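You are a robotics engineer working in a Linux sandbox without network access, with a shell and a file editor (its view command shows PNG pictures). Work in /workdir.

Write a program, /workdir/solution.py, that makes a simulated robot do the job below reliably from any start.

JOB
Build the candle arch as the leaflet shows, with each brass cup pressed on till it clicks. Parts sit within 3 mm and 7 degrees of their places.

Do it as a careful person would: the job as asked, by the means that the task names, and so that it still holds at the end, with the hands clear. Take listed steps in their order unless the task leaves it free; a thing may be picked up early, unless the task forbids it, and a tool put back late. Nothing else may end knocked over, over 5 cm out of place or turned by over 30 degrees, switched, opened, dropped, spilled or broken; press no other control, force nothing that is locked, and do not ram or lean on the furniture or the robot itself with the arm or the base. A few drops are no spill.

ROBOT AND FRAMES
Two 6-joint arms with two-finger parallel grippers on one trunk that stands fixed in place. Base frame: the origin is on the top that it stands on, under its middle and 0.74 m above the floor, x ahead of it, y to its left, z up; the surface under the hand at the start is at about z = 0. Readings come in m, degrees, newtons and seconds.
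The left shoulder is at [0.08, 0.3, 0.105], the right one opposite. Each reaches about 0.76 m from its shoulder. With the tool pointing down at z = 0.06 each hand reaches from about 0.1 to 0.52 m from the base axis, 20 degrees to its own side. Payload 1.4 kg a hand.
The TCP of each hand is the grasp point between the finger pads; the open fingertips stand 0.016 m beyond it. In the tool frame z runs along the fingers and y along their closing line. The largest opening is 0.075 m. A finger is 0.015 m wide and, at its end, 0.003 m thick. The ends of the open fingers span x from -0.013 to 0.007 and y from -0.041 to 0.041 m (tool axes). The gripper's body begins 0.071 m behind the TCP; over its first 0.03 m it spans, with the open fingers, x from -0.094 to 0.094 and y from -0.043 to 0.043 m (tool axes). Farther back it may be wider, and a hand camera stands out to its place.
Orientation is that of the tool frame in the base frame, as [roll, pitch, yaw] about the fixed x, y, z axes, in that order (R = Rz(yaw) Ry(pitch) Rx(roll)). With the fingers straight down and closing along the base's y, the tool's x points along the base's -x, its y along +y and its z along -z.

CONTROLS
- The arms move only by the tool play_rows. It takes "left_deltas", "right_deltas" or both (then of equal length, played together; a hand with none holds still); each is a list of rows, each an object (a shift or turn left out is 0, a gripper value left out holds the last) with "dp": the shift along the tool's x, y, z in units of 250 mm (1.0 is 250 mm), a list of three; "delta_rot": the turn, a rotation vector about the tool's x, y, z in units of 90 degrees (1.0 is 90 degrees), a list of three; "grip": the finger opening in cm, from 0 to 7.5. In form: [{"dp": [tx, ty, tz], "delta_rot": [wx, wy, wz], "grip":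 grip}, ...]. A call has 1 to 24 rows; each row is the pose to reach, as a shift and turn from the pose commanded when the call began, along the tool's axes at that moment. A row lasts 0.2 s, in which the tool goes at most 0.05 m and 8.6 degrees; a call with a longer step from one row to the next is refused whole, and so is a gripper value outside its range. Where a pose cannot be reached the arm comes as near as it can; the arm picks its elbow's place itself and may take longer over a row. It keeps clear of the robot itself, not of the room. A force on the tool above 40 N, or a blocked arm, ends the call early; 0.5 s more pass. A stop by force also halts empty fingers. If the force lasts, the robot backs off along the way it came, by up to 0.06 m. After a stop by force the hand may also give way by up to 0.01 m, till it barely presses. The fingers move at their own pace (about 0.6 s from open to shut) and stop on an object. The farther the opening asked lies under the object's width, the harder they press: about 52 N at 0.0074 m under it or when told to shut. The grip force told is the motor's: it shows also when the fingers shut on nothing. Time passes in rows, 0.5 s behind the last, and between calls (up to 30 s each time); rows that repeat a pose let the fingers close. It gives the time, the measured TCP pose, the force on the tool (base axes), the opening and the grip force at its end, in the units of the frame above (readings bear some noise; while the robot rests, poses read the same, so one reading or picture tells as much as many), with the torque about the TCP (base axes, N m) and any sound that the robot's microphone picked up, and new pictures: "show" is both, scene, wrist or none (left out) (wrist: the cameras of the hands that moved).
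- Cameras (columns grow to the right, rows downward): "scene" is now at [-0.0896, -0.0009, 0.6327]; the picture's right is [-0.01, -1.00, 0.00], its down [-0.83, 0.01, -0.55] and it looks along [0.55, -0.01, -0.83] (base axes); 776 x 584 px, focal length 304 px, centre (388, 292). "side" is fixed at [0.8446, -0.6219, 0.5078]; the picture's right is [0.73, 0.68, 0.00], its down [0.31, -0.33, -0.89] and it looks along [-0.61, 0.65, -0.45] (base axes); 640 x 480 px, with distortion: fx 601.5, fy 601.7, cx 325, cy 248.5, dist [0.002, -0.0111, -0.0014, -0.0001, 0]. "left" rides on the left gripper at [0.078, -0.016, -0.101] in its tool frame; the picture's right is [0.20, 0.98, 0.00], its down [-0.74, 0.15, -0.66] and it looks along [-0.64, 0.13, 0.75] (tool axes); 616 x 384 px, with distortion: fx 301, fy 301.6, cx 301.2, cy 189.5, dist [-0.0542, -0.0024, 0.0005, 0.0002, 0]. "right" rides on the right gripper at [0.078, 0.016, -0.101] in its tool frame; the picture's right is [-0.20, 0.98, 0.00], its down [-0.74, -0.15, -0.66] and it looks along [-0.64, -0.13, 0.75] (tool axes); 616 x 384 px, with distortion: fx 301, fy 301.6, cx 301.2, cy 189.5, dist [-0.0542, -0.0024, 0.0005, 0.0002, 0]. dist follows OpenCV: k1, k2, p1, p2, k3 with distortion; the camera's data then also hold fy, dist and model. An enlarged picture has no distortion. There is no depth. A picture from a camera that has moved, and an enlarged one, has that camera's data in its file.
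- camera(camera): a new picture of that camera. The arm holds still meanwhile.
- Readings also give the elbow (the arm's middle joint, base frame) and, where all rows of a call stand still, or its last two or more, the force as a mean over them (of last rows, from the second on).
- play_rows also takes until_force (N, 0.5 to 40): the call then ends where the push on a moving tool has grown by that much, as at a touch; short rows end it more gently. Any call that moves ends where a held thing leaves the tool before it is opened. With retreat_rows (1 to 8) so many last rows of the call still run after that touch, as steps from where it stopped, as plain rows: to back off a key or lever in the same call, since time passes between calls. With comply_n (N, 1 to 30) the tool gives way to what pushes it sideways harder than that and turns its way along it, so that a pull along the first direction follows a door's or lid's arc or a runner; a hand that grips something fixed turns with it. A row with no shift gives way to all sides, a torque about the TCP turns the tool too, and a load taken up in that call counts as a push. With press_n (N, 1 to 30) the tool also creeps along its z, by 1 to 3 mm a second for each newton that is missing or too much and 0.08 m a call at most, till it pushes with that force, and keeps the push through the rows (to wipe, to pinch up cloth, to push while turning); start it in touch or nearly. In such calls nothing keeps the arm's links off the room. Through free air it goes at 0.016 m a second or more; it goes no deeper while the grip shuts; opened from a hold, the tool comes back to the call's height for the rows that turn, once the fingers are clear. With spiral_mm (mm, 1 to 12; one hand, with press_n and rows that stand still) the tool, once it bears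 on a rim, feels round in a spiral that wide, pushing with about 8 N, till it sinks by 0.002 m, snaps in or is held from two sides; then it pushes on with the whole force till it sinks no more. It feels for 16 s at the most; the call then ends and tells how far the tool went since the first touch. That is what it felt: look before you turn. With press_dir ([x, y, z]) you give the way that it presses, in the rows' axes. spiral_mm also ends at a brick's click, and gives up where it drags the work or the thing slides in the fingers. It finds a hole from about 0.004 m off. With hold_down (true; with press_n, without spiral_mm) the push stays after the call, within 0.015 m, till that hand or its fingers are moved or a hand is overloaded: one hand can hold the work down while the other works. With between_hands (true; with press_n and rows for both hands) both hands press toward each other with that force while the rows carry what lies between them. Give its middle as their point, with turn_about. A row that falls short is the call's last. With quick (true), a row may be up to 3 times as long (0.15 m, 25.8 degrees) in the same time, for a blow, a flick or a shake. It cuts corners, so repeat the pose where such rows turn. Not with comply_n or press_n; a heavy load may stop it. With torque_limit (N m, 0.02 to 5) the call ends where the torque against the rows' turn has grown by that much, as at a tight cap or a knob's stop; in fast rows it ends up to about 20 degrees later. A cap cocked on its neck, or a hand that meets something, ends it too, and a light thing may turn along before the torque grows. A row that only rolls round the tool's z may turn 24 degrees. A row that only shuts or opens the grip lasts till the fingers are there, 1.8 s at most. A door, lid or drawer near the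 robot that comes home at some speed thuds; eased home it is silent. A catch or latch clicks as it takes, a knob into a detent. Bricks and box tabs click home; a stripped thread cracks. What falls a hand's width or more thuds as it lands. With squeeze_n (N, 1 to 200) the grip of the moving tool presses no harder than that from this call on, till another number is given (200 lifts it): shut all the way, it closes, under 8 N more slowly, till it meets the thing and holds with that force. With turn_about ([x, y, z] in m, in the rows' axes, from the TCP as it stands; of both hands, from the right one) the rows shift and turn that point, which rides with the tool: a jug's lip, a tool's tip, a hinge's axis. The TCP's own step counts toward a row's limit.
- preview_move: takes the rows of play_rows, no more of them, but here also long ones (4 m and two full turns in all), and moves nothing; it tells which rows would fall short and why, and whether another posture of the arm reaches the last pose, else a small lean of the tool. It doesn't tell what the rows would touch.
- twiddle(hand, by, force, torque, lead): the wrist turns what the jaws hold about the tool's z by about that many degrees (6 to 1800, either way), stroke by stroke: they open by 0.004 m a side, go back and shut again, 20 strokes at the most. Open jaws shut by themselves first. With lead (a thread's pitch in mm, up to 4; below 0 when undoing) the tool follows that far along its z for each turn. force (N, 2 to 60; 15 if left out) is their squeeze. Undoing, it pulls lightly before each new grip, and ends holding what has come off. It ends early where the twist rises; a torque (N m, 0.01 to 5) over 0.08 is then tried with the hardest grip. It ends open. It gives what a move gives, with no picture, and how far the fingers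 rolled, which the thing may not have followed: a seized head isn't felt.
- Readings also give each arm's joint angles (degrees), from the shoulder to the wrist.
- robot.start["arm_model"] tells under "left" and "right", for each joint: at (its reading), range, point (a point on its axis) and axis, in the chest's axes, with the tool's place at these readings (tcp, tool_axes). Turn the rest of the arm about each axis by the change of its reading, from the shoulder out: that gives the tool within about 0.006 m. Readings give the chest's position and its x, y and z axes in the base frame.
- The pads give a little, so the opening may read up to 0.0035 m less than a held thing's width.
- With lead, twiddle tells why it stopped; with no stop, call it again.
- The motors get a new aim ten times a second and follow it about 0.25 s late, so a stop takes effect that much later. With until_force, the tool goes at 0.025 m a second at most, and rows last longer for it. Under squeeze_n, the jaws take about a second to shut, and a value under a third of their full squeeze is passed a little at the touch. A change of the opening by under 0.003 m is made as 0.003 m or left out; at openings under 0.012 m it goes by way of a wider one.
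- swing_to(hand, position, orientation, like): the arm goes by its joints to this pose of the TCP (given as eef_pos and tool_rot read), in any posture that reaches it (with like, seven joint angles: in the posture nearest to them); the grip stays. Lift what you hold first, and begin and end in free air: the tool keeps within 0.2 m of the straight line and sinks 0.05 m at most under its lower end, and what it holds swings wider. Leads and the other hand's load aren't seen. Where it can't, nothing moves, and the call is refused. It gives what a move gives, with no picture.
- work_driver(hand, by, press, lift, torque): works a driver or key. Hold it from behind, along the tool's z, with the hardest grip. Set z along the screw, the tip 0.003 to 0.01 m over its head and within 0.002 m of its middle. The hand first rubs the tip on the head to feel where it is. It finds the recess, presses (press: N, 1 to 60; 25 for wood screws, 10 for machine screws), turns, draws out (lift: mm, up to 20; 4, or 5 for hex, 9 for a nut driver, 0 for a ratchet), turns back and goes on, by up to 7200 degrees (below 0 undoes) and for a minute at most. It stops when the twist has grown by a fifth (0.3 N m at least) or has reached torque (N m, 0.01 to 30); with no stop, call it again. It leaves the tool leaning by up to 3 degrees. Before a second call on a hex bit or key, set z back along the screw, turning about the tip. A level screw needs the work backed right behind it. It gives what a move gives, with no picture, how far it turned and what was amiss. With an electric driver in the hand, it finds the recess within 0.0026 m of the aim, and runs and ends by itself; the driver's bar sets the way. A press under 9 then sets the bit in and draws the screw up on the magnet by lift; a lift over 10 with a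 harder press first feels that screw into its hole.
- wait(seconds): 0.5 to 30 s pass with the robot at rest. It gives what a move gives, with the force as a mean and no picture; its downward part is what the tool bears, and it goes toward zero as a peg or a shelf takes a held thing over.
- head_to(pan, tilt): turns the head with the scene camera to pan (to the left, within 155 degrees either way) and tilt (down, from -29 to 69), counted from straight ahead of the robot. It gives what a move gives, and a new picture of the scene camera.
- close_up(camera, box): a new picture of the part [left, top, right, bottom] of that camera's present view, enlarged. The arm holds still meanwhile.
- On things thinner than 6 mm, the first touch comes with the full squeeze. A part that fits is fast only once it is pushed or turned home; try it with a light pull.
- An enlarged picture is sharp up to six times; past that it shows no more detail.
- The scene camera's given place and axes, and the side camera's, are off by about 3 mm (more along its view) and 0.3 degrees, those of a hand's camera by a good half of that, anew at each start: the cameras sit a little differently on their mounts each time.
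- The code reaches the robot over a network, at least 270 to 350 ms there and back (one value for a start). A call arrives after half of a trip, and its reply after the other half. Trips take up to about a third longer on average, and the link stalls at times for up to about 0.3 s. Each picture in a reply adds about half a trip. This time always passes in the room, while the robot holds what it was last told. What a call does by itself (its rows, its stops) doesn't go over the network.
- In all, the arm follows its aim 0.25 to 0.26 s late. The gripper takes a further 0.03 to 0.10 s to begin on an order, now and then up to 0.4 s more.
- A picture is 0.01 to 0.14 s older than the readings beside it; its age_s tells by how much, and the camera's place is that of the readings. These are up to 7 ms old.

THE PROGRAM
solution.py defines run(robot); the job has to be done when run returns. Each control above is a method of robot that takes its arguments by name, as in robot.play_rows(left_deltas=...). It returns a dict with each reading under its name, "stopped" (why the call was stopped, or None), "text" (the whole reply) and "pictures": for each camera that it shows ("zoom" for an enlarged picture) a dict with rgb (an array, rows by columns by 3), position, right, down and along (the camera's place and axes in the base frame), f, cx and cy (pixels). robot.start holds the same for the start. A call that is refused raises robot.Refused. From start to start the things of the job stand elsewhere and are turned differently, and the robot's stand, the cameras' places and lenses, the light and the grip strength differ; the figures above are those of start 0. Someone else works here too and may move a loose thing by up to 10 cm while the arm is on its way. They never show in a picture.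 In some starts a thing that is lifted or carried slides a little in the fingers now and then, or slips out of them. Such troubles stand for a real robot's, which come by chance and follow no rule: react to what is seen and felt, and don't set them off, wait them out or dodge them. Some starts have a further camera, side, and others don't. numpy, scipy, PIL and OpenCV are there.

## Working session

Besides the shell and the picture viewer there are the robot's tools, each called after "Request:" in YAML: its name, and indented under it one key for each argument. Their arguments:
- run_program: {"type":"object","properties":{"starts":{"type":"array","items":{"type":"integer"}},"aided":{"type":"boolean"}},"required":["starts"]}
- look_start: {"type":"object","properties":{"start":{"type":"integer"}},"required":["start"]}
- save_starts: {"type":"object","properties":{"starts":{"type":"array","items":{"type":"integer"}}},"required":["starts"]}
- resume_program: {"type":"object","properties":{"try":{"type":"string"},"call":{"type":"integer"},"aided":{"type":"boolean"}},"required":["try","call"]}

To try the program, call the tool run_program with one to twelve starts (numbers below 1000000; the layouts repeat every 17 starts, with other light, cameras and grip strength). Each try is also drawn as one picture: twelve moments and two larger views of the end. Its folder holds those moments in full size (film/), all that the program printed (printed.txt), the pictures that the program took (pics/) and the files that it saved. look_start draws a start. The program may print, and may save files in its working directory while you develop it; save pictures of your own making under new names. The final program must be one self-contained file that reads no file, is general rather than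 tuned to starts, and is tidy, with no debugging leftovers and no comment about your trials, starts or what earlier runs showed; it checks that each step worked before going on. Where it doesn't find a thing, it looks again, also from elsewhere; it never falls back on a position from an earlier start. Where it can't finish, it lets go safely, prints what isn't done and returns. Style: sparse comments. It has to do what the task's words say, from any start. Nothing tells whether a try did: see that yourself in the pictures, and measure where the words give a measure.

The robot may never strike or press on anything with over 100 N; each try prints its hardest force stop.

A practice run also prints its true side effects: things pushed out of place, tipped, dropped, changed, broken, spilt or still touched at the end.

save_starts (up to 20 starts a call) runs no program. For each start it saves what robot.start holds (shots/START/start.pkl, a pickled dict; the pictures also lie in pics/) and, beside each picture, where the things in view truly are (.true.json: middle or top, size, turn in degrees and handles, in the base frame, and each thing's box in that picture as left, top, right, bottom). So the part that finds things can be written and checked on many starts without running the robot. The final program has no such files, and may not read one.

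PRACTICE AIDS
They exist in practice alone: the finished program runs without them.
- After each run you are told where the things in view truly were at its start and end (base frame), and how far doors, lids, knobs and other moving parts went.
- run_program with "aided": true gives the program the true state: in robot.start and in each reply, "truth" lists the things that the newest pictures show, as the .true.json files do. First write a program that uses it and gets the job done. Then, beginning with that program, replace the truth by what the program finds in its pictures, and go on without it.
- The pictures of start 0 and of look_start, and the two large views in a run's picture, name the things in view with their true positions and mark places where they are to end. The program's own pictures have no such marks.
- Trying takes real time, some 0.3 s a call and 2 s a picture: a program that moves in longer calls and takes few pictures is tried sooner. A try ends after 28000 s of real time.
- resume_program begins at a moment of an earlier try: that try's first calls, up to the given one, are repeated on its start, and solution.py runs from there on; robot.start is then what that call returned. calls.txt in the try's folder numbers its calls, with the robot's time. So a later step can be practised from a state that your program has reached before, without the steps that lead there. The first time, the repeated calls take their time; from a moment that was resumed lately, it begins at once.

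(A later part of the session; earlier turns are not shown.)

```bash
cd /workdir; cat dev/src/60_world.py
```

```text
# ---------------------------------------------------------------- finding things

def ring(length, width, *heights):
    points = block(0, 0, length, width, *heights)
    return points[(abs(points[:, 0]) > length / 2 - 1) | (abs(points[:, 1]) > width / 2 - 1)]


def on_leaflet(points):
    return carry(LEAFLET_LEAN @ shift(z=151) @ turn(Y, -90 * DEG), points)


TRAY_LOOKS = [('slate', 1, block(0, 0, 225, 195, 8)), ('wood', .7, ring(265, 235, 4))]
LOOKS = {FOOT: [('green', 1, block(0, 0, 290, 75, 28)), ('wood', 1, ring(345, 130, 12))],
         WOOD_TRAY: TRAY_LOOKS, CANDLE_TRAY: TRAY_LOOKS,
         LEAFLET: [('white', 1, on_leaflet(block(0, 0, 290, 413, 0))), ('white', 1, on_leaflet(ring(296, 419, 0))),
                   ('white', -1, on_leaflet(ring(320, 443, 0)))],
         BASKET: [('white', .65, ring(258, 160, 10, 38, 66)), ('wood', -.43, ring(258, 160, 10, 38, 66)),
                  ('yellow', .43, block(0, 0, 130, 70, 75)), ('wood', .6, ring(290, 192, 0, 72))]}
REVERSED = {shape: shift(z=shape.height + (9 if shape in COLUMNS else -3)) @ turn(X, np.pi) for shape in (*COLUMNS, CANDLE)}
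NOWHERE = shift(-5000)
SPOTS = np.column_stack(grid(np.arange(-40, 660, 7.), np.arange(-760, 761, 7.), (10, 22, 40, 60)))
GOLD = 'brass', 'wall', 'bore', 'yellow'
ALIKE = {'brass': GOLD, 'yellow': GOLD, 'red': ('red',), 'white': ('white', 'beech') + GOLD}


def locate(view, template, apart):
    """The best place on the table for a template of (colour, weight, points), away from the given things."""
    back = inverse(view.pose)

    def score(where):
        pose = shift(where[:, 0], where[:, 1]) @ turn(Z, where[:, 2])
        to_camera, total = back @ pose, 0
        for colour, weight, points in template:
            uv = view.pixels(carry(to_camera, points))
            total = total + weight * np.where(view.shows(uv), view.looks(colour, uv), .5).mean(1)
        for thing in apart:
            inside = abs(carry(inverse(thing.pose) @ pose, template[0][2])[..., :2]) < thing.shape.solids[0][1][:2]
            total = total - 3 * inside.all(-1).mean(1)
        return total
    seeds = np.column_stack(grid(np.arange(140, 660, 20), np.arange(-840, 841, 20), np.arange(-90, 90, 12) * DEG))
    (x, y, yaw), value = climb(score, seeds, (9, 9, 5 * DEG))
    return shift(x, y) @ turn(Z, yaw), value


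def table_top(view):
    """The rectangle around the light wood in a view from above."""
    x, y = np.meshgrid(np.arange(-300, 900, 7.), np.arange(-1100, 1100, 7.))
    uv = view.project(np.dstack([x, y, 0 * x]))
    wood = view.shows(uv) & (view.looks('wood', uv) > .4) & (sample(view.rgb, uv)[..., 0] > 90)
    wood = cv2.morphologyEx(wood.astype(np.uint8), cv2.MORPH_OPEN, np.ones((9, 9))) > 0
    middle, size, angle = cv2.minAreaRect(np.c_[x[wood], y[wood]].astype(np.float32))
    return Thing(Shape('table', 'wood', [], [('wood', block(0, 0, *size, 0))]), shift(*middle) @ turn(Z, angle * DEG))


def evidence(view, colour, known):
    """Per pixel: 1 in part-sized patches of the colour that no known thing explains, -2 for another colour in plain sight."""
    def widened(mask, size, how=cv2.MORPH_DILATE):
        return cv2.morphologyEx(mask.astype(np.uint8), how, np.ones((int(size * view.f / view.pose[2, 3] / 2) * 2 + 1,) * 2)) > 0
    drawing = Drawing(view, known)
    explained = drawing.mask(lambda thing, shown: shown in ALIKE[colour] + ('robot', 'other'))
    unsure = drawing.mask(lambda thing, shown: not thing.shape.flat) | (view.maps['white'] > .4)
    image = 3 * ramp(view.maps[colour].astype(np.float32), .1, .7) - 2
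    unsure |= widened(image > 0, 18, cv2.MORPH_CLOSE) & (colour == 'red')
    image[unsure] = np.maximum(image[unsure], 0)
    # Beyond the table, the floor looks white.
    image[widened(explained | (drawing.index < 0) & (colour == 'white'), 3)] = 0
    patches = (image > 0) & ~widened(widened(image > 0, 60, cv2.MORPH_OPEN), 60)
    image[(image > 0) & ~widened(patches, 4, cv2.MORPH_OPEN)] = 0
    u, v = np.meshgrid(*map(np.arange, view.size), sparse=True)
    x, y = (u - view.centre[0]) / view.f, (v - view.centre[1]) / view.f
    steep = -(x * view.pose[2, 0] + y * view.pose[2, 1] + view.pose[2, 2]) / np.sqrt(1 + x * x + y * y)
    return np.pad(image * ramp(steep, .35, .55), 1)


def weigh(images, points):
    """The evidence of all views for each point."""
    total = 0
    for view, image in images.items():
        u, v = np.moveaxis(np.clip(view.project(points) + 1.5, 0, view.size + 1).astype(int), -1, 0)
        total = total + image[v, u]
    return total


def coverage(images, shape, poses):
    """The evidence within the outline of a shape at each pose, in proportion to the outline's area."""
    spread, points, total = np.cov(shape.skin.T), carry(poses, shape.skin), 0
    for view, image in images.items():
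        ray = unit(np.einsum('nij,ni->nj', poses[:, :3, :3], point(view.pose) - point(poses)))
        area = np.sqrt(np.linalg.det(spread) * (ray @ np.linalg.inv(spread) * ray).sum(1))
        total = total + area * weigh({view: image}, points).mean(1)
    return total


class World:
    """What is known of the things on the table."""

    def __init__(self, arms):
        self.robot = [Thing(POLE, shift(40) @ turn(Y, -11.7 * DEG))] + [Thing(PLINTH, arm.home) for arm in arms]
        self.fixtures, self.table = {shape: Thing(shape, NOWHERE) for shape in LOOKS}, None
        self.parts = [Thing(shape, shift(x, y, TRAY_TOP), parent=self.fixtures[tray], sunk=tray.height - TRAY_TOP)
                      for tray in STOCK for shape, (x, y) in STOCK[tray]]

    @property
    def things(self):
        return list(self.fixtures.values()) + self.parts

    def obstacles(self, without=None):
        return [thing for thing in self.things + self.robot if thing is not without]

    def forget(self, part):
        self.parts = [other for other in self.parts if other is not part]

    def missing(self):
        return [shape for shape, count in KIT.items() if sum(part.shape is shape for part in self.parts) < count]

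    def surplus(self, part):
        return not part.parent and sum(other.shape is part.shape for other in self.parts) > KIT[part.shape]

    def wanted(self, colour):
        """The shapes to look for in a colour. Columns are alike, so any length is tried while one is missing."""
        if colour == 'red':
            return COLUMNS if sum(part.shape in COLUMNS for part in self.parts) < len(HOLES) else ()
        return [shape for shape in self.missing() if shape.colour == colour]

    def lost(self):
        return [thing for thing in self.fixtures.values() if thing.shape.flat and thing.base is NOWHERE]

    def floor(self, points):
        """The height of the table, tray or foot under each point."""
        height = np.zeros(points.shape[:-1])
        for thing in self.fixtures.values():
            if thing.shape.flat:
                middle, half, _ = thing.shape.solids[0]
                over = (abs(carry(inverse(thing.pose), points)[..., :2]) < half[:2]).all(-1)
                height[over] = middle[2] + half[2]
        return height

    def resting(self, shape, where):
        """Poses of a part with its middle at (x, y) and turned by (heading, tilt, spin), let down on what is below."""
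        x, y, yaw, tilt, spin = where.T
        pose = shift(x, y) @ turn(Z, yaw) @ turn(X, tilt) @ turn(Z, spin) @ shift(z=-shape.height / 2)
        points = carry(pose, shape.points[::1 + len(shape.points) // 130])
        return raised(pose, (self.floor(points) - points[..., 2]).max(-1))

    def sink(self, part):
        """Notes how deep a part stands in a hole."""
        rims = [carry(thing.pose, points).mean(0) - point(part.pose) for thing in self.things
                for colour, points in thing.shape.pieces if colour in ('hole', 'bore')]
        part.sunk = max([0] + [rim[2] for rim in rims if norm(rim[:2]) < 4 and rim[2] < 20 and lean(part.pose) < .2])

    def find_fixtures(self, scene, tiles):
        """Finds the foot, trays, leaflet and basket. What stands in them goes with them."""
        found, self.table = [], self.table or table_top(scene)
        for shape, thing in self.fixtures.items():
            if shape.flat:
                places = [locate(scene, LOOKS[shape], found)[0]]
                if shape is WOOD_TRAY:
                    places.append(locate(scene, LOOKS[shape], found + [Thing(shape, places[0])])[0])
                poses = [thing.pose] + [place @ turn(Z, angle) for place in places for angle in (0, np.pi)]
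                tried = [self.try_fixture(thing, pose, tiles) for pose in poses]
                print('fixture', shape.name, np.round([t[1] for t in tried], 2))  #dbg
                pose, score = max(tried, key=lambda entry: entry[1])
            else:
                pose, score = locate(scene, LOOKS[shape], found)
                print('fixture', shape.name, round(score, 2))  #dbg
                pose = pose @ LEAFLET_LEAN if shape is LEAFLET else pose
            thing.put(pose if score > .7 else NOWHERE, wobble(4, 0, 0, 1))
            found.append(thing)

    def try_fixture(self, thing, pose, views):
        thing.put(pose, wobble(6, 0, 0, 2))
        stock = [part for part in self.parts if part.parent is thing]
        fit = Fit(views, [thing] + stock, [thing.error], self.things).refine(6, 3, 1.5)
        marks = fit.share(thing, colour='hole') + fit.share(thing, colour='beech') + sum(map(fit.share, stock)) / 4
        return thing.pose, marks + fit.share(thing)

    def find_seated(self, views, seat):
        """Adds a missing part, if its edges show in or just over an open seat."""
        shapes = [shape for shape in self.wanted(seat.shape.colour) if shape is seat.shape or shape in COLUMNS]
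        if shapes and not any(norm(point(part.pose) - point(seat.pose)) < 15 for part in self.parts if not part.parent):
            guesses = [(1, shape, raised(seat.pose, height), True) for shape in shapes for height in (0, 6)]
            share, part = self.best_guess(closest(views, point(seat.pose, z=seat.depth + 10)), guesses)
            if share > .5:
                self.parts.append(part)

    def find_loose(self, views):
        """Adds the missing parts that show as patches of their colour. Gives the places that want a closer look."""
        doubtful = []
        for colour in ALIKE:
            untried, refusals = np.ones(len(SPOTS)), 0
            while refusals < 8 and (shapes := self.wanted(colour)):
                images = {view: evidence(view, colour, self.things + [self.table]) for view in views}
                weights = weigh(images, SPOTS) * untried
                if weights.max() < .7:
                    break
                best = SPOTS[weights.argmax()]
                blob = SPOTS[(weights > .4 * weights.max()) & (norm(SPOTS - best) < 50)]
                images = {view: images[view] for view in closest(views, best)}
                share, part = self.best_guess(list(images), [guess for shape in shapes for guess in self.guesses(images, shape, blob)])
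                covered = weigh(images, carry(part.pose, part.shape.skin[part.shape.skin[:, 2] > part.sunk])).mean() / len(images)
                print('   filled', round(covered, 2), len(images), best)  #dbg
                if share > .45 and covered > .15:
                    self.parts.append(part)
                else:
                    untried, refusals = untried * (norm((SPOTS - best)[:, :2]) > 40), refusals + 1
                if covered > -.5 and (share < .55 or lean(part.pose) > .15):
                    doubtful.append(part.middle)
        return doubtful

    def guesses(self, images, shape, blob):
        """Poses in which a shape best fills a blob of colour: one for each way to rest, and some leaning."""
        for low, high in [(rest, rest) for rest in shape.rests] + [(.2, .8), (.6, 1.9)]:
            def poses(where):
                x, y, yaw, tilt, spin, lift = where.T
                where = np.c_[x, y, yaw, np.clip(tilt, low, high), np.round(spin / np.pi * 2) * np.pi / 2]
                return raised(self.resting(shape, where), np.clip(lift, -6, 8) * (high > low))
            seeds = RANDOM.uniform((-15, -15, 0, low, 0, -4), (15, 15, 2 * np.pi, high, 1, 5), (700, 6))
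            seeds[:, :2] += blob[RANDOM.choice(len(blob), 700), :2]
            where, value = climb(lambda where: coverage(images, shape, poses(where)), seeds, (5, 5, .4, .25, .2, 3), 7, 150, .7)
            yield value, shape, poses(where[None])[0], low == high

    def best_guess(self, views, guesses):
        """Fits the better guesses to the edges, both ways round, and jogs them while none fits well."""
        tried, best = [], max(guess[0] for guess in guesses)

        def attempt(shape, pose, stable):
            part = Thing(shape, pose, wobble(3, .7, 1, 6) if stable else wobble(4, 3, 10, 10))
            self.sink(part)
            fit = Fit(views, [part], [part.error], self.things).refine(5, 3, 2, 1.2, 1)
            share = fit.share() * .75 + fit.share(colour='beech' if shape.colour == 'red' else None) * .25
            points = carry(part.pose, shape.points)
            buried = max(0, (self.floor(points) - points[:, 2]).max() - part.sunk - 1.5)
            tried.append(((fit.hits() - .3).sum() * (1 if stable else .85) / (1 + (buried / 3) ** 2), share, part))
            tried.sort(key=lambda entry: -entry[0])
            print('    fit', shape.name, part.middle.round(1), round(lean(part.pose) / DEG), round(heading(part.pose, Z) / DEG), round(fit.share(), 2), round(share, 2), round(buried, 1))  #dbg

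        def both_ways(shape, pose, stable):
            attempt(shape, pose, stable)
            if lean(pose) > .3 and shape in REVERSED:
                attempt(shape, pose @ REVERSED[shape], stable)
        for value, *guess in sorted(guesses, key=lambda guess: -guess[0]):
            if not tried or value > best * (.7 if tried[0][1] > .65 else .25):
                both_ways(*guess)
        for _ in range(20):
            if not .25 < tried[0][1] < .58:
                break
            part = tried[RANDOM.integers(min(4, len(tried)))][2]
            middle = shift(z=part.shape.height / 2)
            jog = RANDOM.normal(size=6) * np.repeat([2, 8 / part.shape.size], 3)
            attempt(part.shape, nudged(part.pose @ middle, jog) @ inverse(middle), False)
        if lean(tried[0][2].pose) > .3:
            both_ways(tried[0][2].shape, tried[0][2].pose, False)
        print('   BEST', tried[0][2].shape.name, tried[0][2].middle.round(1), round(lean(tried[0][2].pose) / DEG), [(round(t[1], 2), round(t[0], 1), round(lean(t[2].pose) / DEG)) for t in tried[:4]], len(tried))  #dbg
        return tried[0][1:]


def closest(views, at, count=6):
    """The views that show a place largest and from well above."""
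    showing = [view for view in views if view.shows(view.project([at]), 10)[0]] or views
    return sorted(showing, key=lambda view: norm(point(view.pose) - at) ** 2 / (view.pose[2, 3] - at[2]) / view.f)[:count]


def calibrate(arm, views, marks, others):
    """Finds how the arm's readings are off, from its views of known things."""
    seen = []
    for view in views:
        posture = view.parent
        posture.zero = Unknown(*np.array([1, 1, 1, 3, 2, 4]) * DEG)
        fit = Fit([view], marks, [posture.zero], others).search(14, 7, 3)
        if fit.refine(5, 3, 2, 1.2).share() > .45:
            spread = fit.doubt(view) + np.diag([1, 1, 1, 2e-5, 2e-5, 2e-5])
            seen.append((view, view.pose, np.linalg.inv(np.linalg.cholesky(spread))))
        posture.zero = arm.zero
    fit, misses = Fit([], [], [arm.zero, arm.stand.error, arm.mount]), np.zeros(len(seen))
    for _ in range(8 if seen else 0):
        weights = [white / (1 + miss / 4) for (_, _, white), miss in zip(seen, misses)]
        slope = np.vstack([weight @ fit.basis(view) for (view, _, _), weight in zip(seen, weights)])
        miss = np.hstack([weight @ offset(view.pose, pose) for (view, pose, _), weight in zip(seen, weights)])
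        fit.step(np.linalg.solve(slope.T @ slope + np.eye(len(fit.free)), slope.T @ miss - fit.value()))
        misses = [norm(white @ offset(view.pose, pose)) for view, pose, white in seen]
    print('calibrate', arm.hand, len(views), np.round(misses, 1), (arm.zero.value / DEG).round(1), arm.stand.error.value[:3].round(1))  #dbg
    return [view for (view, _, _), miss in zip(seen, misses) if miss < 7]
```

```bash
cd /workdir; cat dev/src/80_job.py
```

```text
# ---------------------------------------------------------------- the job

NUDGES = np.array([(0, 0), (0, 0), (2.5, 0), (-2.5, 0), (0, 2), (0, -2)])


class Seat:
    """Where a part belongs: `depth` mm deep in the foot, or in the part of the seat below."""

    def __init__(self, shape, place, depth, below):
        self.shape, self.place, self.depth, self.below = shape, place, depth, below
        self.part, self.clicked, self.presses = None, False, 0

    @property
    def owner(self):
        return self.below.part if isinstance(self.below, Seat) else self.below

    @property
    def pose(self):
        return self.owner.pose @ self.place

    @property
    def wants_press(self):
        return self.shape is CUP and not self.clicked and self.presses < 4

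    def take(self, part):
        """Takes a part for its own, if that stands in it."""
        local = inverse(self.pose) @ part.pose
        askew = len(self.shape.spins) == 2 and abs(local[1, 0]) > .15
        if part.shape is self.shape and norm(point(local)[:2]) < 3 and abs(local[2, 3]) < 2.8 and lean(local) < 6 * DEG and not askew:
            part.put(self.place, wobble(.3, .3, 1.2, 0), self.owner)
            part.sunk, self.part = self.depth * (self.shape is not CUP), part


def seats_on(foot):
    """The seats in the leaflet's order."""
    plates = [Seat(shape, shift(x, y, FOOT_TOP - 14), 14, foot) for shape, (x, y) in zip((STAR, HEART, HEART), SLOTS)]
    columns = [Seat(shape, shift(x, y, FOOT_TOP - 16), 16, foot) for shape, (x, y) in zip((SHORT, SHORT, MEDIUM, MEDIUM, TALL), HOLES)]
    cups = [Seat(CUP, shift(z=seat.shape.height - 7), 7, seat) for seat in columns]
    return plates + columns + cups + [Seat(CANDLE, shift(z=SAUCER_TOP), 16.5, seat) for seat in cups]


def viewpoints(arm, target, wishes, things):
    """Joint angles for looking at the target from above all parts, near each wish of (bearing, tilt, roll)."""
    bearing, tilt, roll, distance = grid(range(-100, 101, 10), range(-20, 46, 8), range(-40, 41, 10), range(200, 420, 25))
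    x, y, _ = target - point(arm.home)
    sight = point(arm.eye) + distance[:, None] * (arm.eye[:3, :3] @ unit(np.array([0, -.3, 1])))
    tool = shift(*target) @ turn(Z, np.arctan2(y, x) + bearing * DEG) @ turn(Y, -tilt * DEG) @ turn(X, roll * DEG)
    tool = tool @ DOWN @ shift(*-sight.T)
    q, balls = arm.angles(tool), arm.hand_balls(OPEN)
    free = np.flatnonzero((arm.margin(q) > 4) & (carry(tool, balls[:, :3])[..., 2].min(1) > 145))
    free = free[arm.room(q[free], balls, things) > 35] if len(free) else free
    costs = [(bearing - b) ** 2 / 400 + ((tilt - t) ** 2 + (roll - r) ** 2) / 144 + (distance - 230) ** 2 / 1600 for b, t, r in wishes]
    return [q[k] for k in dict.fromkeys(free[cost[free].argmin()] for cost in costs if len(free))]


class Job:
    def __init__(self, robot):
        self.robot = robot
        self.arms = [Arm(robot, 'left', 1), Arm(robot, 'right', -1)]
        self.world = World(self.arms)
        self.foot = self.world.fixtures[FOOT]
        self.seats = seats_on(self.foot)
        self.head, self.scene = wobble(3.5, 5, .35, .35), None
        self.calibrated, self.attempt = False, None

    def loose(self):
        seated = [seat.part for seat in self.seats]
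        return [part for part in self.world.parts if part not in seated]

    def go(self, arm, q):
        for other in self.arms:
            if other is not arm:
                self.park(other)
        return travel(arm, q, self.world.obstacles())

    def approach(self, arm, tool, near):
        """Takes the arm near a pose for its tool. If the step fails, that pose will be shunned."""
        self.attempt, q = (arm, tool), arm.angles(near)
        if arm.margin(q) < -1 or not self.go(arm, q):
            raise Trouble(f'the {arm.hand} arm finds no free way')

    def park(self, arm):
        """Takes an arm out of the way, but with a load not off the table."""
        q = overhead([80 * DEG * arm.side]) if arm.load else arm.parked
        if not self.scene:
            arm.play(arm.paced(legs(arm.goal, overhead(arm.goal), q, q)))
        elif abs(arm.read - q).max() > 12 * DEG:
            travel(arm, q, self.world.obstacles(), anyway=True)

    # ------------------------------------------------------------ looking

    def head_view(self, picture):
        cover = self.world.robot + [limb for arm in self.arms for limb in arm.body]
        return View(picture, np.eye(4), Unknown(0, 0, 3, .08 * DEG, .08 * DEG, 0), Body(camera_pose(picture), self.head), cover)

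    def zoom(self, at, half):
        """The head camera's view around a place, enlarged."""
        half = half * self.scene.size / self.scene.size[0]
        middle = np.clip(self.scene.project([at])[0], half, self.scene.size - half)
        box = np.r_[middle - half, middle + half].astype(int).tolist()
        return self.head_view(self.robot.close_up(camera='scene', box=box)['pictures']['zoom'])

    def scan(self):
        """Finds the fixtures with the head camera, if need be from other angles. Gives enlarged views of the table."""
        for arm in self.arms:
            self.park(arm)
        tiles = []
        for pan, tilt in (0, 57), (25, 52), (-25, 52), (0, 62):
            self.scene = self.head_view(self.robot.head_to(pan=pan, tilt=tilt)['pictures']['scene'])
            tiles += [self.zoom((270, y, 20), .38 * self.scene.f) for y in (400, 0, -400)]
            self.world.find_fixtures(self.scene, tiles)
            if not pan and not self.world.lost():
                return tiles
        if self.foot in self.world.lost():
            raise Trouble('the foot cannot be found')
        return tiles

    def hand_views(self, arm, target, wishes):
        arm.opening = OPEN
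        return [arm.look() for q in viewpoints(arm, target, wishes, self.world.obstacles()) if self.go(arm, q)]

    def views_of(self, at, wishes):
        return self.hand_views(self.arms[int(at[1] < 0)], at, wishes)

    def survey(self):
        """Finds all things and how each arm's readings are off."""
        world, views = self.world, self.scan()
        marks = [thing for thing in world.fixtures.values() if thing.shape.flat and thing not in world.lost()]
        unknowns, fingers = [self.head] + [thing.error for thing in marks], []
        Fit(views, marks + world.parts, unknowns, world.things).refine(2, 1)
        for arm in self.arms:
            tray = min(marks[1:] or marks, key=lambda thing: norm(thing.middle - point(arm.home)))
            side = arm.side
            seen = self.hand_views(arm, tray.middle, [(70 * side, 5, 0), (0, 0, 0), (-70 * side, 5, 0)])
            seen += self.hand_views(arm, self.foot.middle, [(-70 * side, 5, -20), (0, 30, 0), (20, 0, 25), (75 * side, 5, 0)])
            seen = calibrate(arm, seen, marks + world.parts, world.things)
            if len(seen) < 3:
                raise Trouble(f'the {arm.hand} camera does not show what is expected')
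            views += seen
            unknowns += [unknown for view in seen for unknown in view.unknowns]
            fingers += [finger for view in seen for finger in view.cover[:2]]
        fit = Fit(views, marks + world.parts + fingers, unknowns, world.things).refine(3, 2, 1.2, .8)
        print('stock', np.round([fit.share(part) for part in world.parts], 2))  #dbg
        world.parts = [part for part in world.parts if not fit.denies(part) and part.parent in marks]
        self.calibrated = True
        self.search(views, sure=True)

    def review(self):
        """Checks that all things are where they are thought to be, and finds those that are not."""
        world, views = self.world, self.scan()

        def denied(part):
            fit = Fit(closest(views, part.middle), [part], [part.error], world.things).refine(2.5, 1.5)
            print('review', part.shape.name, part.middle.round(), [(round(fit.share(part, view), 2), len(fit.hits(part, view))) for view in fit.views])  #dbg
            return fit.denies(part)
        for part in world.parts[::-1]:
            if not part.parent:
                part.expect(wobble(1.5, 0, 0, 2))
            if part.parent in world.lost():
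                world.forget(part)
            elif all(other.parent is not part for other in world.parts) and denied(part):
                views += self.placed(self.views_of(part.middle, [(0, 0, 0)]))
                if denied(part):
                    world.forget(part)
        self.search(views, sure=False)

    def placed(self, views):
        """Corrects the poses of hand views by the fixtures in them."""
        marks = [thing for thing in self.world.fixtures.values() if thing.shape.flat]
        for view in views:
            Fit([view], marks, [view.parent.error], self.world.things).refine(4, 2, 1)
        return views

    def search(self, views, sure):
        """Finds the missing parts, looking closer at doubtful ones, and all over the table if need be."""
        world, sweep = self.world, [np.array([x, y, 15.]) for y in (-480, -240, 0, 240, 480) for x in (150, 420)]
        self.vacate()
        known, looked, views = list(world.parts), [], views + [self.scene]
        for _ in range(5):
            doubtful = self.find(views)
            doubtful += [part.middle for part in world.parts if part not in known and not sure or world.surplus(part)]
            targets = [at for k, at in enumerate(doubtful) if all(norm(at - other) > 30 for other in looked + doubtful[:k])]
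            wishes = [(-45, 0, 0), (45, 0, 0)]
            if not targets and world.missing():
                targets, sweep, wishes = sweep, [], [(0, 0, 0)]
            print('search: missing', [shape.name for shape in world.missing()], 'looks at', np.round(targets).tolist())  #dbg
            if not targets:
                return
            for at in sorted(targets, key=lambda at: at[1]):
                views += self.placed(self.views_of(at, wishes))
            looked += targets if len(wishes) > 1 else []
            for part in world.parts:
                if world.surplus(part) or part not in known and any(norm(part.middle - at) < 30 for at in targets):
                    world.forget(part)
            self.vacate()
        self.find(views)

    def vacate(self):
        """Empties the seats whose parts are gone, and those on top of them."""
        for seat in self.seats:
            if seat.part not in self.world.parts or seat.owner is None:
                self.world.forget(seat.part)
                seat.part = None

    def find(self, views):
        """Adds the missing parts that the views show, to their seats if they stand in them. Gives the doubtful places."""
        for seat in self.seats:
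            if seat.owner and not seat.part:
                self.world.find_seated(views, seat)
                for part in self.loose():
                    seat.take(part)
        return self.world.find_loose(views)

    def align(self, arm, at, part=None, errors=()):
        """Fits a part and what stands around a place to a view from the hand and one from the head.

        The part is sought with the first of the errors; with the second only if that fits clearly better.
        """
        world, views = self.world, [arm.look(), self.zoom(at, 72)]
        things = [thing for thing in world.things if thing is not part and thing.shape.colour != 'other'
                  and norm(thing.middle - at) < 100 + thing.shape.size]
        for thing in things:
            if not thing.parent:
                thing.expect(wobble(1.5, 0, 0, .4))
        unknowns = [arm.posture.error, views[1].error] + [unknown for thing in things for unknown in thing.unknowns]
        Fit(views, things, unknowns, world.things + [part] * bool(part)).refine(4, 2.5)
        if part:
            body, (near, far) = arm.hold if part is arm.load else part, errors
            body.expect(near)
            fit = Fit(views, [part], [near], world.things).refine(4, 2.5, 1.5, 1)
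            close, in_both = fit.share(), all(len(fit.hits(view=view)) > 15 for view in views)
            body.error = far
            wide = Fit(views, [part], [far], world.things).search(5, 2.5).refine(3, 2, 1.5, 1).share()
            print('  near', round(close, 2), (near.value / (1, 1, 1, DEG, DEG, DEG)).round(1), 'far', round(wide, 2), (far.value / (1, 1, 1, DEG, DEG, DEG)).round(1))  #dbg
            if wide < close + (.05 if in_both else .2):
                body.error = near
            things, unknowns = things + [part], unknowns + [body.error]
        fit = Fit(views, things, unknowns, world.things).refine(1.5, 1, .7)
        if hasattr(self.robot, 'snap'): self.robot.snap(self, arm, fit, part)  #dbg
        if part and part.shape in COLUMNS:
            other = Thing(part.shape, part.local @ REVERSED[part.shape], parent=part.parent, sunk=max(0, part.sunk - 9))
            pegs = Fit(views, [other], [], [thing for thing in world.things if thing is not part]).refine(1).share(colour='beech')
            if pegs > max(.45, fit.share(part, colour='beech') + .15):
                part.put(other.base, parent=part.parent)
                raise Trouble('a column is the other way round')
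        return fit

    def check_hold(self, arm, at):
        """Sees how the held part sits in the fingers, also after it has slid."""
        spin = .8 * DEG * (len(arm.load.shape.spins) == 2)
        return self.align(arm, at, arm.load, (Unknown(2, .6, 2.5, .8 * DEG, 3 * DEG, spin), Unknown(3.5, .6, 7, .8 * DEG, 10 * DEG, spin)))

    # ------------------------------------------------------------ handling

    def seize(self, arm, part, tool, width, back):
        """Shuts the fingers on a part. Gives the tool's pose for that, as the last look has it."""
        name, grasp, arm.width, arm.back = part.shape.name, inverse(part.pose) @ tool, width, back
        spares = np.linspace(SPARE / 2, SPARE, 4)
        q = arm.angles(tool @ shift(z=[[0], [-back / 2]]))
        room = arm.room(np.repeat(q, 4, 1), arm.hand_balls(width + spares), self.world.obstacles(part)).min(0)
        arm.opening = width + spares[(np.minimum(room, spares / 2) + spares / 100).argmax()]
        self.approach(arm, tool, tool @ shift(z=-back))
        before = part.middle  #dbg
        if part in self.loose():
            spin = len(part.shape.spins) == 2 or lean(part.pose) > .15
            fit = self.align(arm, part.middle, part, (wobble(1.5, .5, 1, 3 * spin), wobble(6, 1, 3, 12 * spin)))
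        else:
            fit = self.align(arm, part.middle)
        print('seize', name, part.middle.round(1), 'moved', (part.middle - before).round(1), 'share', [round(fit.share(part, view), 2) for view in fit.views], 'q', (arm.read / DEG).round(), 'open', arm.opening - width)  #dbg
        if fit.denies(part):
            self.world.forget(part)
            raise Trouble(f'the {name} is not where it was')
        tool = part.pose @ grasp
        arm.settle(tool @ shift(z=-back), 1.5)
        if arm.glide(tool @ shift(z=-6), 5, until_force=16) and norm(offset(arm.tool, tool)[:3]) > 11:
            raise Trouble(f'the fingers met something on the way to the {name}')
        arm.settle(tool, 1.2)
        reached = arm.tool
        arm.grip(0)
        print('  gap', round(arm.gap, 1), 'miss', point(inverse(reached) @ tool).round(1), 'force', arm.force)  #dbg
        if abs(arm.gap + 1.6 - width) > 2.5:
            self.world.forget(part)
            raise Trouble(f'the fingers missed the {name}')
        return point(inverse(reached) @ tool)

    def pick(self, arm, part, grasps, g, tool):
        x, _, z = self.seize(arm, part, tool, grasps.width[g], grasps.back[g])
        self.world.forget(part)
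        pinch = Body(shift(x, 0, z) @ inverse(grasps.tool[g]) @ grasps.pinch[g], parent=arm.posture)
        arm.hold = Body(np.eye(4), parent=pinch)
        arm.load = Thing(part.shape, inverse(grasps.pinch[g]), parent=arm.hold)
        arm.rise(LIFT)

    def let_go(self, arm):
        """Opens the fingers and draws them back."""
        arm.load = None
        arm.grip(arm.width + 4)
        arm.grip(arm.width + SPARE)
        arm.rebase()
        away = arm.tool @ shift(z=-arm.back)
        if arm.margin(arm.angles(away)) > -1:
            arm.glide(away)
        else:
            arm.rise(LIFT)

    def leave(self, arm, pose, sunk=0):
        """Lets go of the held part, and sees how it has come to rest near that pose."""
        part = Thing(arm.load.shape, pose, sunk=sunk)
        self.world.parts.append(part)
        self.let_go(arm)
        spin = len(part.shape.spins) == 2 or lean(pose) > .15
        fit = self.align(arm, part.middle, part, (wobble(1, 1.5, 2, 2 * spin), wobble(3, 4, 6, 8 * spin)))
        print('  left', [round(fit.share(part, view), 2) for view in fit.views], round(fit.share(part, colour='beech'), 2), (part.error.value / (1, 1, 1, DEG, DEG, DEG)).round(1), 'foot', self.foot.error.value[:2].round(1))  #dbg
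        if fit.denies(part):
            self.world.forget(part)
            raise Trouble(f'the {part.shape.name} did not stay where it was put')
        if part.shape in COLUMNS and sunk:
            def support(shape):
                column = Thing(shape, part.pose, sunk=sunk)
                others = [thing for thing in self.world.things if thing is not part]
                return (Fit(fit.views, [column], [], others).refine(1).hits() - .3).sum() + 8 * (shape is part.shape)
            print('  lengths', [round(support(shape)) for shape in COLUMNS])  #dbg
            part.shape = max(COLUMNS, key=support)
        return part

    def insert(self, arm, seat, spin):
        name = seat.shape.name

        def over(height, ahead=0, aside=0):
            sight = turn(Z, heading(inverse(seat.pose) @ arm.tool @ arm.eye, Z))
            return seat.pose @ shift(*point(sight, ahead, aside, height)) @ spin @ inverse(arm.in_hand)

        def height():
            return point(inverse(seat.pose) @ arm.tool @ arm.in_hand)[2]

        def aim():
            fit = self.check_hold(arm, point(seat.pose, z=seat.depth + 20))
            print('aim', name, 'share', [[round(fit.share(t, view), 2) for view in fit.views] for t in (arm.load, seat.owner, self.foot)], 'hold', (arm.hold.error.value / (1, 1, 1, DEG, DEG, DEG)).round(1), 'foot', self.foot.error.value[:2].round(1), 'at', point(inverse(seat.pose) @ arm.tool @ arm.in_hand).round(1), 'q', (arm.read / DEG).round())  #dbg
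            for thing in (seat.owner, arm.load):
                if fit.denies(thing):
                    raise Trouble(f'the {thing.shape.name} is not where it was')
            q = arm.angles(np.array([over(0), over(seat.depth)]))
            if arm.margin(q).min() < -.5 or arm.room(q, arm.hand_balls(arm.width), self.world.obstacles()).min() < -3:
                raise Trouble(f'the {name} sits badly in the fingers')

        def lower(goal, force, pace=1.5):
            stopped = arm.glide(raised(arm.frames(arm.goal)[-1], goal - height()), pace, until_force=force)
            print('  lowered', goal, force, stopped, point(inverse(seat.pose) @ arm.tool @ arm.in_hand).round(1), arm.force)  #dbg
            return stopped

        def goes_in(attempt):
            arm.rebase()
            if seat.shape is CUP:
                for _ in range(3):
                    if height() < 3.5 or lower(1, 3.5 + .7 * attempt, 1):
                        break
                return height() < 5.2
            for force in (5, 9):
                if height() > seat.depth - 4:
                    lower(seat.depth - 7, force)
            for force in (7, 10):
                if seat.depth - 4 > height() > 1.5:
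                    lower(-4, force, 2.5)
            return height() < 6
        self.approach(arm, over(0), over(LIFT))
        aim()
        for attempt, nudge in enumerate(NUDGES * (.6 if seat.shape is CUP else 1)):
            arm.settle(over(seat.depth + 9), 1.2)
            aim()
            arm.settle(over(seat.depth + 3, *nudge), .7)
            print('  above', point(inverse(seat.pose) @ arm.tool @ arm.in_hand).round(1), arm.force)  #dbg
            if goes_in(attempt):
                break
            arm.rise(seat.depth + 9 - height())
        else:
            raise Trouble(f'the {name} does not go in')
        seat.clicked, seat.presses, arm.clicked = False, 0, False
        part = self.leave(arm, seat.pose @ spin, seat.depth * (seat.shape is not CUP))
        seat.take(part)
        if not seat.part:
            self.world.forget(part)
            raise Trouble(f'the {name} does not sit right')
        seat.clicked = arm.clicked

    def fasten(self, seat):
        """Grips a cup on its peg, with the fingertips just over its saucer, and presses until it clicks."""
        grasps = Grasps(self.world, self.arms, CUP)
        costs, tools = grasps.table(seat.part.pose, seat.part)
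        costs[:, grasps.pinch[:, 2, 3] < SAUCER_TOP] = np.inf
        a, g = np.unravel_index(costs.argmin(), costs.shape)
        if not np.isfinite(costs[a, g]):
            raise Trouble('a cup is out of reach')
        arm, tips = self.arms[a], carry(grasps.tool[g], FINGER_ENDS)[:, 2].min()
        arm.clicked = False
        try:
            self.seize(arm, seat.part, raised(tools[a, g], SAUCER_TOP + 3.2 - tips), grasps.width[g], grasps.back[g])
            start = arm.tool
            for force in range(12, 61, 6):
                if arm.clicked or abs(arm.force[2]) > 33 + 4 * seat.presses or norm(offset(start, arm.tool)[:2]) > 6:
                    break
                arm.press(force, point(seat.pose))
                print('  press', force, offset(start, arm.tool)[:3].round(1), arm.force)  #dbg
            arm.press(0, point(seat.pose))
            self.let_go(arm)
        finally:
            seat.clicked, seat.presses = arm.clicked, seat.presses + 1
        if seat.wants_press:
            raise Trouble('a cup did not click')

    def put_down(self, arm, pose):
        tool = pose @ inverse(arm.in_hand)
        height = next((height for height in (100, 70) if arm.margin(arm.angles(raised(tool, height))) > 1), LIFT)
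        self.approach(arm, tool, raised(tool, height))
        seen = not self.check_hold(arm, point(raised(pose, height), z=20)).denies(arm.load)
        tool = pose @ inverse(arm.in_hand)
        if arm.margin(arm.angles(tool)) < -1:
            raise Trouble(f'the {arm.load.shape.name} sits badly in the fingers')
        if not arm.glide(raised(tool, 10 if seen else LIFT), 5, until_force=14):
            arm.glide(raised(tool, -6), 1.5, until_force=4)
        print('put down', (offset(pose, arm.tool @ arm.in_hand) / (1, 1, 1, DEG, DEG, DEG)).round(1), point(pose).round(), round(lean(pose) / DEG), arm.force)  #dbg
        return self.leave(arm, pose)

    def move(self, parts, seat=None):
        """Brings the handiest of the parts into the seat, or else to a free spot."""
        grasps = Grasps(self.world, self.arms, parts[0].shape)
        goal = seat and seat.pose
        planner = Planner(grasps, goal)
        for _ in range(4):
            costs, tools = zip(*(grasps.table(part.pose, part) for part in parts))
            k, a, g, direct, pose = planner.best(np.array(costs))
            self.pick(self.arms[a], parts[k], grasps, g, tools[k][a, g])
            if direct:
                return self.insert(self.arms[a], seat, inverse(goal) @ pose)
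            parts = [self.put_down(self.arms[a], pose)]
            if not seat:
                return
        raise Trouble(f'the {seat.shape.name} cannot be gripped as its seat needs')

    def free_hands(self):
        """Lifts the hands clear, and puts down what they still hold."""
        reading = self.robot.wait(seconds=1.5)
        for arm in self.arms:
            arm.reading = reading
            arm.rebase()
            if arm.load and arm.gap < arm.width - 6:
                arm.load = None
            if not arm.load and not arm.opening:
                arm.grip(arm.gap + SPARE)
            if self.scene and arm.tool[2, 3] < 220 and abs(arm.read[0]) < 120 * DEG:
                arm.rise(LIFT)
        for a, arm in enumerate(self.arms):
            if arm.load:
                self.scan()
                grasps = Grasps(self.world, self.arms, arm.load.shape)
                grasps.only(inverse(arm.in_hand), arm.width, arm.back)
                first = np.where(np.arange(2) == a, 0, np.inf)[None, :, None]
                self.put_down(arm, Planner(grasps, None).best(first)[-1])

    def assemble(self):
        for seat in self.seats:
            if not seat.part:
                for part in self.loose():
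                    if (abs(point(inverse(self.foot.pose), *part.middle)[:2]) < FOOT.solids[0][1][:2]).all():
                        self.move([part], seat if part.shape is seat.shape and not seat.part else None)
            if not seat.part:
                parts = [part for part in self.loose() if part.shape is seat.shape]
                if not parts:
                    raise Trouble(f'a {seat.shape.name} cannot be found')
                self.move(parts, seat)
            if seat.wants_press:
                self.fasten(seat)

    def left_to_do(self):
        return [f'{"pressing" if seat.part else "placing"} a {seat.shape.name}' for seat in self.seats
                if not seat.part or seat.shape is CUP and not seat.clicked]

    def build(self):
        """Works on, with a fresh look after each trouble, until the arch is seen complete or nothing gets any further."""
        least, setbacks = len(self.seats), 0
        while setbacks < 8:
            try:
                self.free_hands()
                self.review() if self.calibrated else self.survey()
                if all(seat.part and not seat.wants_press for seat in self.seats):
                    return
                self.assemble()
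            except (Trouble, ValueError, self.robot.Refused) as trouble:
                print(f'Trying again: {trouble}.')
                if self.attempt:
                    self.attempt[0].failures.append(self.attempt[1])
            left, self.attempt = len(self.left_to_do()), None
            least, setbacks = min(least, left), 0 if left < least else setbacks + 1

    def finish(self):
        """Leaves both hands empty and out of the way."""
        with suppress(Trouble):
            self.free_hands()
        for arm in self.arms:
            if arm.load:
                with suppress(Trouble):
                    arm.rebase()
                    arm.glide(raised(arm.tool, -carry(arm.tool @ arm.in_hand, arm.load.shape.points)[:, 2].min()), 5, until_force=6)
            with suppress(Trouble):
                if arm.load:
                    self.let_go(arm)
                self.park(arm)


def run(robot):
    job = Job(robot)
    job.build()
    job.finish()
    print('Not done: ' + ', '.join(job.left_to_do()) if job.left_to_do() else 'The candle arch is built.')
```

```bash
cd /workdir; sed -n 1,140p runs/041_start283/dbg.txt | cut -c1-220 | grep -n "" | sed -n 38,140p; ls runs/041_start283/st; cat dev/replay.py; cat dev/pm.py
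```

```text
38:c37     fit short column [280.7 211.7  45. ] 0 97 0.01 0.01 0
39:c37     fit medium column [280.5 206.9  51. ] 0 -107 0.02 0.04 0
40:c37     fit medium column [281.2 208.9  57. ] 0 -19 0.02 0.03 0
41:c37     fit tall column [280.9 211.6  64.1] 0 92 0.03 0.06 0
42:c37     fit tall column [279.  208.1  70. ] 0 -153 0.02 0.04 0
43:c37    BEST short column [278.6 206.2  39.1] 0 [(0.01, -116.0, 0), (0.01, -116.2, 0), (0.04, -133.6, 0), (0.03, -137.0, 0)] 6
44:c37     fit cup [345.9   4.6  22. ] 10 -17 0.6 0.6 0
45:c37     fit cup [344.5   3.8  21.4] 28 21 0.48 0.48 1.5
46:c37     fit cup [343.6   5.3  25.6] 113 176 0.33 0.33 0
47:c37     fit cup [345.7   4.1  17.4] 179 -66 0.53 0.53 2.5
48:c37     fit cup [346.5   4.4  22.4] 1 19 0.76 0.76 0
49:c37     fit cup [341.2   3.3  24.2] 48 29 0.33 0.33 0.1
50:c37    BEST cup [346.5   4.4  22.4] 1 [(0.76, 235.5, 1), (0.6, 123.6, 10), (0.53, 60.6, 179), (0.48, 58.4, 28)] 6
51:c37    filled 0.53 6 [338.   3.  10.]
52:c37     fit cup [254.    7.4  22.2] 1 -45 0.68 0.68 0
53:c37     fit cup [253.7   7.4  16.5] 179 -62 0.5 0.5 3.5
54:c37     fit cup [255.7   6.8  16. ] 115 -28 0.38 0.38 7.9
55:c37     fit cup [250.8   7.7  25.6] 113 177 0.29 0.29 0
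56:c37     fit cup [254.    7.4  22.2] 0 -17 0.69 0.69 0
57:c37     fit cup [249.5   9.9  25.2] 48 -51 0.33 0.33 0
58:c37    BEST cup [254.    7.4  22.2] 0 [(0.69, 200.4, 0), (0.68, 165.0, 1), (0.5, 36.5, 179), (0.33, 13.1, 48)] 6
59:c37    filled 0.38 6 [247.   3.  10.]
60:c37     fit cup [282.7 -79.8  16.2] 25 74 0.45 0.45 6.6
61:c37     fit cup [283.  -79.6  18.2] 18 -19 0.56 0.56 4.0
62:c37     fit cup [279.4 -80.2  25.1] 113 -175 0.27 0.27 0
63:c37     fit cup [282.7 -79.7  22.6] 0 132 0.7 0.7 0
64:c37     fit cup [282.4 -79.8  17.1] 180 -123 0.6 0.6 2.7
65:c37     fit cup [277.9 -79.1  25.1] 48 -16 0.34 0.34 0
66:c37    BEST cup [282.7 -79.7  22.6] 0 [(0.7, 208.9, 0), (0.6, 65.8, 180), (0.56, 40.1, 18), (0.34, 20.9, 48)] 6
67:c37    filled 0.51 6 [282. -74.  10.]
68:c37     fit cup [ 266.4 -156.3   19.3] 15 -57 0.61 0.61 2.6
69:c37     fit cup [ 263.8 -153.1   23.5] 42 -54 0.4 0.4 0
70:c37     fit cup [ 263.5 -154.4   25.8] 49 150 0.41 0.41 0
71:c37     fit cup [ 264.1 -155.9   25.5] 113 166 0.28 0.28 0
72:c37     fit cup [ 267.  -156.7   21.6] 0 -27 0.62 0.62 0
73:c37     fit cup [ 263.3 -155.    20.6] 178 153 0.57 0.57 0
74:c37    BEST cup [ 267.  -156.7   21.6] 0 [(0.62, 120.7, 0), (0.57, 83.3, 178), (0.61, 56.2, 15), (0.41, 46.3, 49)] 6
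75:c37    filled 0.43 5 [ 240. -137.   60.]
76:c37     fit cup [ 85.4 -73.9  11.6] 33 151 0.65 0.65 3.5
77:c37     fit cup [ 86.3 -74.4  13.3] 0 -97 0.77 0.77 0
78:c37     fit cup [ 83.6 -71.8  17.7] 48 -78 0.46 0.46 0
79:c37     fit cup [ 84.8 -73.7  13.3] 180 -167 0.79 0.79 0
80:c37     fit cup [ 82.5 -72.7  17.2] 35 -29 0.61 0.61 0
81:c37     fit cup [ 83.1 -70.9  17.3] 113 142 0.49 0.49 0
82:c37     fit cup [ 84.7 -73.8  13.3] 179 171 0.77 0.77 0
83:c37    BEST cup [ 84.8 -73.7  13.3] 180 [(0.79, 18.2, 180), (0.77, 17.3, 0), (0.77, 15.1, 179), (0.61, 9.5, 35)] 7
84:c37    filled 0.42 2 [ 65. -81.  60.]
85:c37     fit medium column [385.2 448.4  31.8] 73 104 0.15 0.16 0
86:c37     fit medium column [382.3 455.8  35.4] 107 -81 0.2 0.21 0
87:c37     fit medium column [385.8 428.8  47. ] 0 137 0.9 0.88 0
88:c37     fit tall column [379.9 445.6  50.5] 35 115 0.22 0.23 1.3
89:c37     fit tall column [376.4 449.7  59.2] 145 -62 0.19 0.2 0
90:c37     fit medium column [383.  444.3  39.1] 51 103 0.17 0.18 0
91:c37     fit medium column [379.  448.6  47.2] 130 -74 0.17 0.17 0
92:c37     fit tall column [378.2 444.8  51.8] 35 119 0.2 0.2 0.0
93:c37     fit tall column [375.1 449.3  60.4] 145 -60 0.2 0.2 0
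94:c37    BEST medium column [385.8 428.8  47. ] 0 [(0.88, 235.3, 0), (0.23, -28.2, 35), (0.21, -35.1, 107), (0.2, -37.4, 145)] 9
95:c37    filled 0.68 6 [380. 472.  22.]
96:c37     fit medium column [379.2 470.7  47. ] 0 154 0.9 0.87 0
97:c37     fit medium column [379.2 470.8  46.9] 0 -175 0.9 0.87 0
98:c37    BEST medium column [379.2 470.7  47. ] 0 [(0.87, 230.4, 0), (0.87, 195.6, 0)] 2
99:c37    filled 0.65 6 [380. 472.  22.]
100:c37     fit tall column [388.4 640.5  30.9] 93 -126 0.44 0.38 0
101:c37     fit tall column [383.5 633.9  31. ] 82 55 0.46 0.43 0
102:c37     fit medium column [383.2 633.6  33.7] 111 -125 0.41 0.38 0
103:c37     fit medium column [377.  624.8  32.9] 71 55 0.42 0.39 0
104:c37     fit medium column [373.2 619.7  44. ] 50 55 0.38 0.37 0
105:c37     fit medium column [375.2 622.6  50.4] 137 -125 0.29 0.27 0
106:c37     fit tall column [387.4 638.9  20.1] 89 54 0.35 0.35 0
107:c37     fit tall column [392.7 646.3  19.9] 89 -126 0.3 0.27 0
108:c37     fit medium column [383.  632.6  19.3] 90 54 0.35 0.33 0
109:c37     fit medium column [388.1 639.9  19.2] 90 -126 0.33 0.31 0
110:c37     fit medium column [364.7 607.3  47. ] 0 21 0.58 0.54 0
111:c37     fit short column [364.6 607.4  34.8] 0 -161 0.9 0.89 0
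112:c37    BEST short column [364.6 607.4  34.8] 0 [(0.89, 111.1, 0), (0.54, 77.7, 0), (0.43, 37.9, 82), (0.38, 34.0, 93)] 12
113:c37    filled 0.44 6 [366. 612.  22.]
114:c37     fit short column [396.5 652.3  34.4] 0 -146 0.86 0.81 0
115:c37     fit short column [394.8 649.6  35.4] 43 55 0.5 0.44 0
116:c37     fit short column [398.6 655.1  42.5] 139 -125 0.45 0.38 0
117:c37     fit medium column [385.1 635.7  35.5] 101 -125 0.51 0.47 0
118:c37     fit medium column [387.4 633.6  26.4] 74 61 0.36 0.31 0
119:c37     fit short column [396.6 652.3  34.3] 0 160 0.85 0.79 0
120:c37    BEST short column [396.5 652.3  34.4] 0 [(0.81, 96.9, 0), (0.79, 80.2, 0), (0.44, 29.7, 43), (0.47, 29.3, 101)] 6
121:c37    filled 0.37 6 [394. 661.  22.]
122:c37 search: missing [] looks at [[85.0, -74.0, 13.0]]
123:c41     fit cup [ 87.4 -80.5  10.6] 20 4 0.43 0.43 3.7
124:c41     fit cup [ 88.  -76.1   7.5] 9 -110 0.51 0.51 5.6
125:c41     fit cup [ 87.3 -82.1  12.9] 180 -46 0.42 0.42 0
126:c41     fit cup [ 88.4 -81.1  13.2] 0 178 0.58 0.58 0
127:c41     fit cup [ 84.8 -80.3  17.2] 113 174 0.32 0.32 0
128:c41     fit cup [ 83.7 -80.6  17.6] 48 -46 0.35 0.35 0
129:c41     fit cup [ 89.  -84.7  14.9] 100 85 0.38 0.38 2.8
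130:c41     fit cup [ 88.1 -80.6  10.9] 161 -172 0.4 0.4 4.4
131:c41     fit cup [ 84.6 -83.9   8.6] 19 152 0.29 0.29 5.6
132:c41     fit cup [ 88.4 -84.2  19.1] 71 -51 0.32 0.32 0
133:c41     fit cup [ 83.1 -84.4  17.7] 24 -13 0.4 0.4 0
134:c41     fit cup [ 85.7 -81.7  17.2] 57 -23 0.35 0.35 0.2
135:c41     fit cup [ 88.1 -80.3  13.5] 29 147 0.4 0.4 1.4
136:c41     fit cup [ 88.4 -80.    7.9] 172 84 0.44 0.44 5.6
137:c41     fit cup [ 82.5 -87.1  17.2] 32 -42 0.31 0.31 0
138:c41     fit cup [ 88.9 -81.4  12.5] 5 -50 0.5 0.5 0.1
139:c41     fit cup [ 88.2 -80.7  14.6] 37 -136 0.35 0.35 0.5
140:c41     fit cup [ 84.4 -80.9  11.2] 19 31 0.39 0.39 3.1
0001_survey.pkl
0044_align.pkl
0052_align.pkl
0055_align.pkl
0063_align.pkl
0066_align.pkl
0079_review.pkl
0136_align.pkl
0144_align.pkl
0147_align.pkl
0158_align.pkl
0166_align.pkl
0170_review.pkl
0248_review.pkl
0313_review.pkl
0369_review.pkl
0435_review.pkl
0517_review.pkl
0599_review.pkl
0663_review.pkl
# state(run,n): the job as dumped before call n+1, with a robot that replays the logged replies from there on
from tools import *
import pickle,rec,rec2
LOGS={}
class Replay:
    class Refused(Exception): pass
    def __init__(s,L,n): s.L,s.n=L,n
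    def __getattr__(s,name):
        if name=='snap' or name.startswith('__'): raise AttributeError
        def call(**kw):
            s.n+=1;n,k,r,t=s.L[s.n];assert n==name,(n,name,s.n);r=rec.unpack(r);s.truth=r.get('truth');return r
        return call
def state(run,n,tag='align'):
    run=f'/workdir/runs/{run}'
    if run not in LOGS: LOGS[run]=load(run,raw=True)
    job,*args=pickle.load(open(f'{run}/st/{n:04d}_{tag}.pkl','rb'))
    job.robot=Replay(LOGS[run],n)
    for a in job.arms: a.robot=job.robot
    return job,args
def dumps(run,tag='align'):
    return sorted(int(f.split('/')[-1][:4]) for f in glob.glob(f'/workdir/runs/{run}/st/*_{tag}.pkl'))
# montage of pictures: pm.py RUN n,n,n [cols]
import sys,glob,cv2,numpy as np
r=sys.argv[1];cols=int(sys.argv[3]) if len(sys.argv)>3 else 4;out=[]
for n in sys.argv[2].split(','):
    p=glob.glob(f'{r}/pics/{int(n):03d}_*.png')[0];im=cv2.imread(p)
    im=im[20:370,70:536] if im.shape[0]==384 else im
    im=cv2.resize(im,(466,350),interpolation=cv2.INTER_AREA);cv2.putText(im,p.split('/')[-1],(4,18),0,.55,(255,255,255),2);out.append(im)
while len(out)%cols: out.append(0*out[0])
cv2.imwrite('dev/m.png',np.vstack([np.hstack(out[k:k+cols]) for k in range(0,len(out),cols)]))
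```

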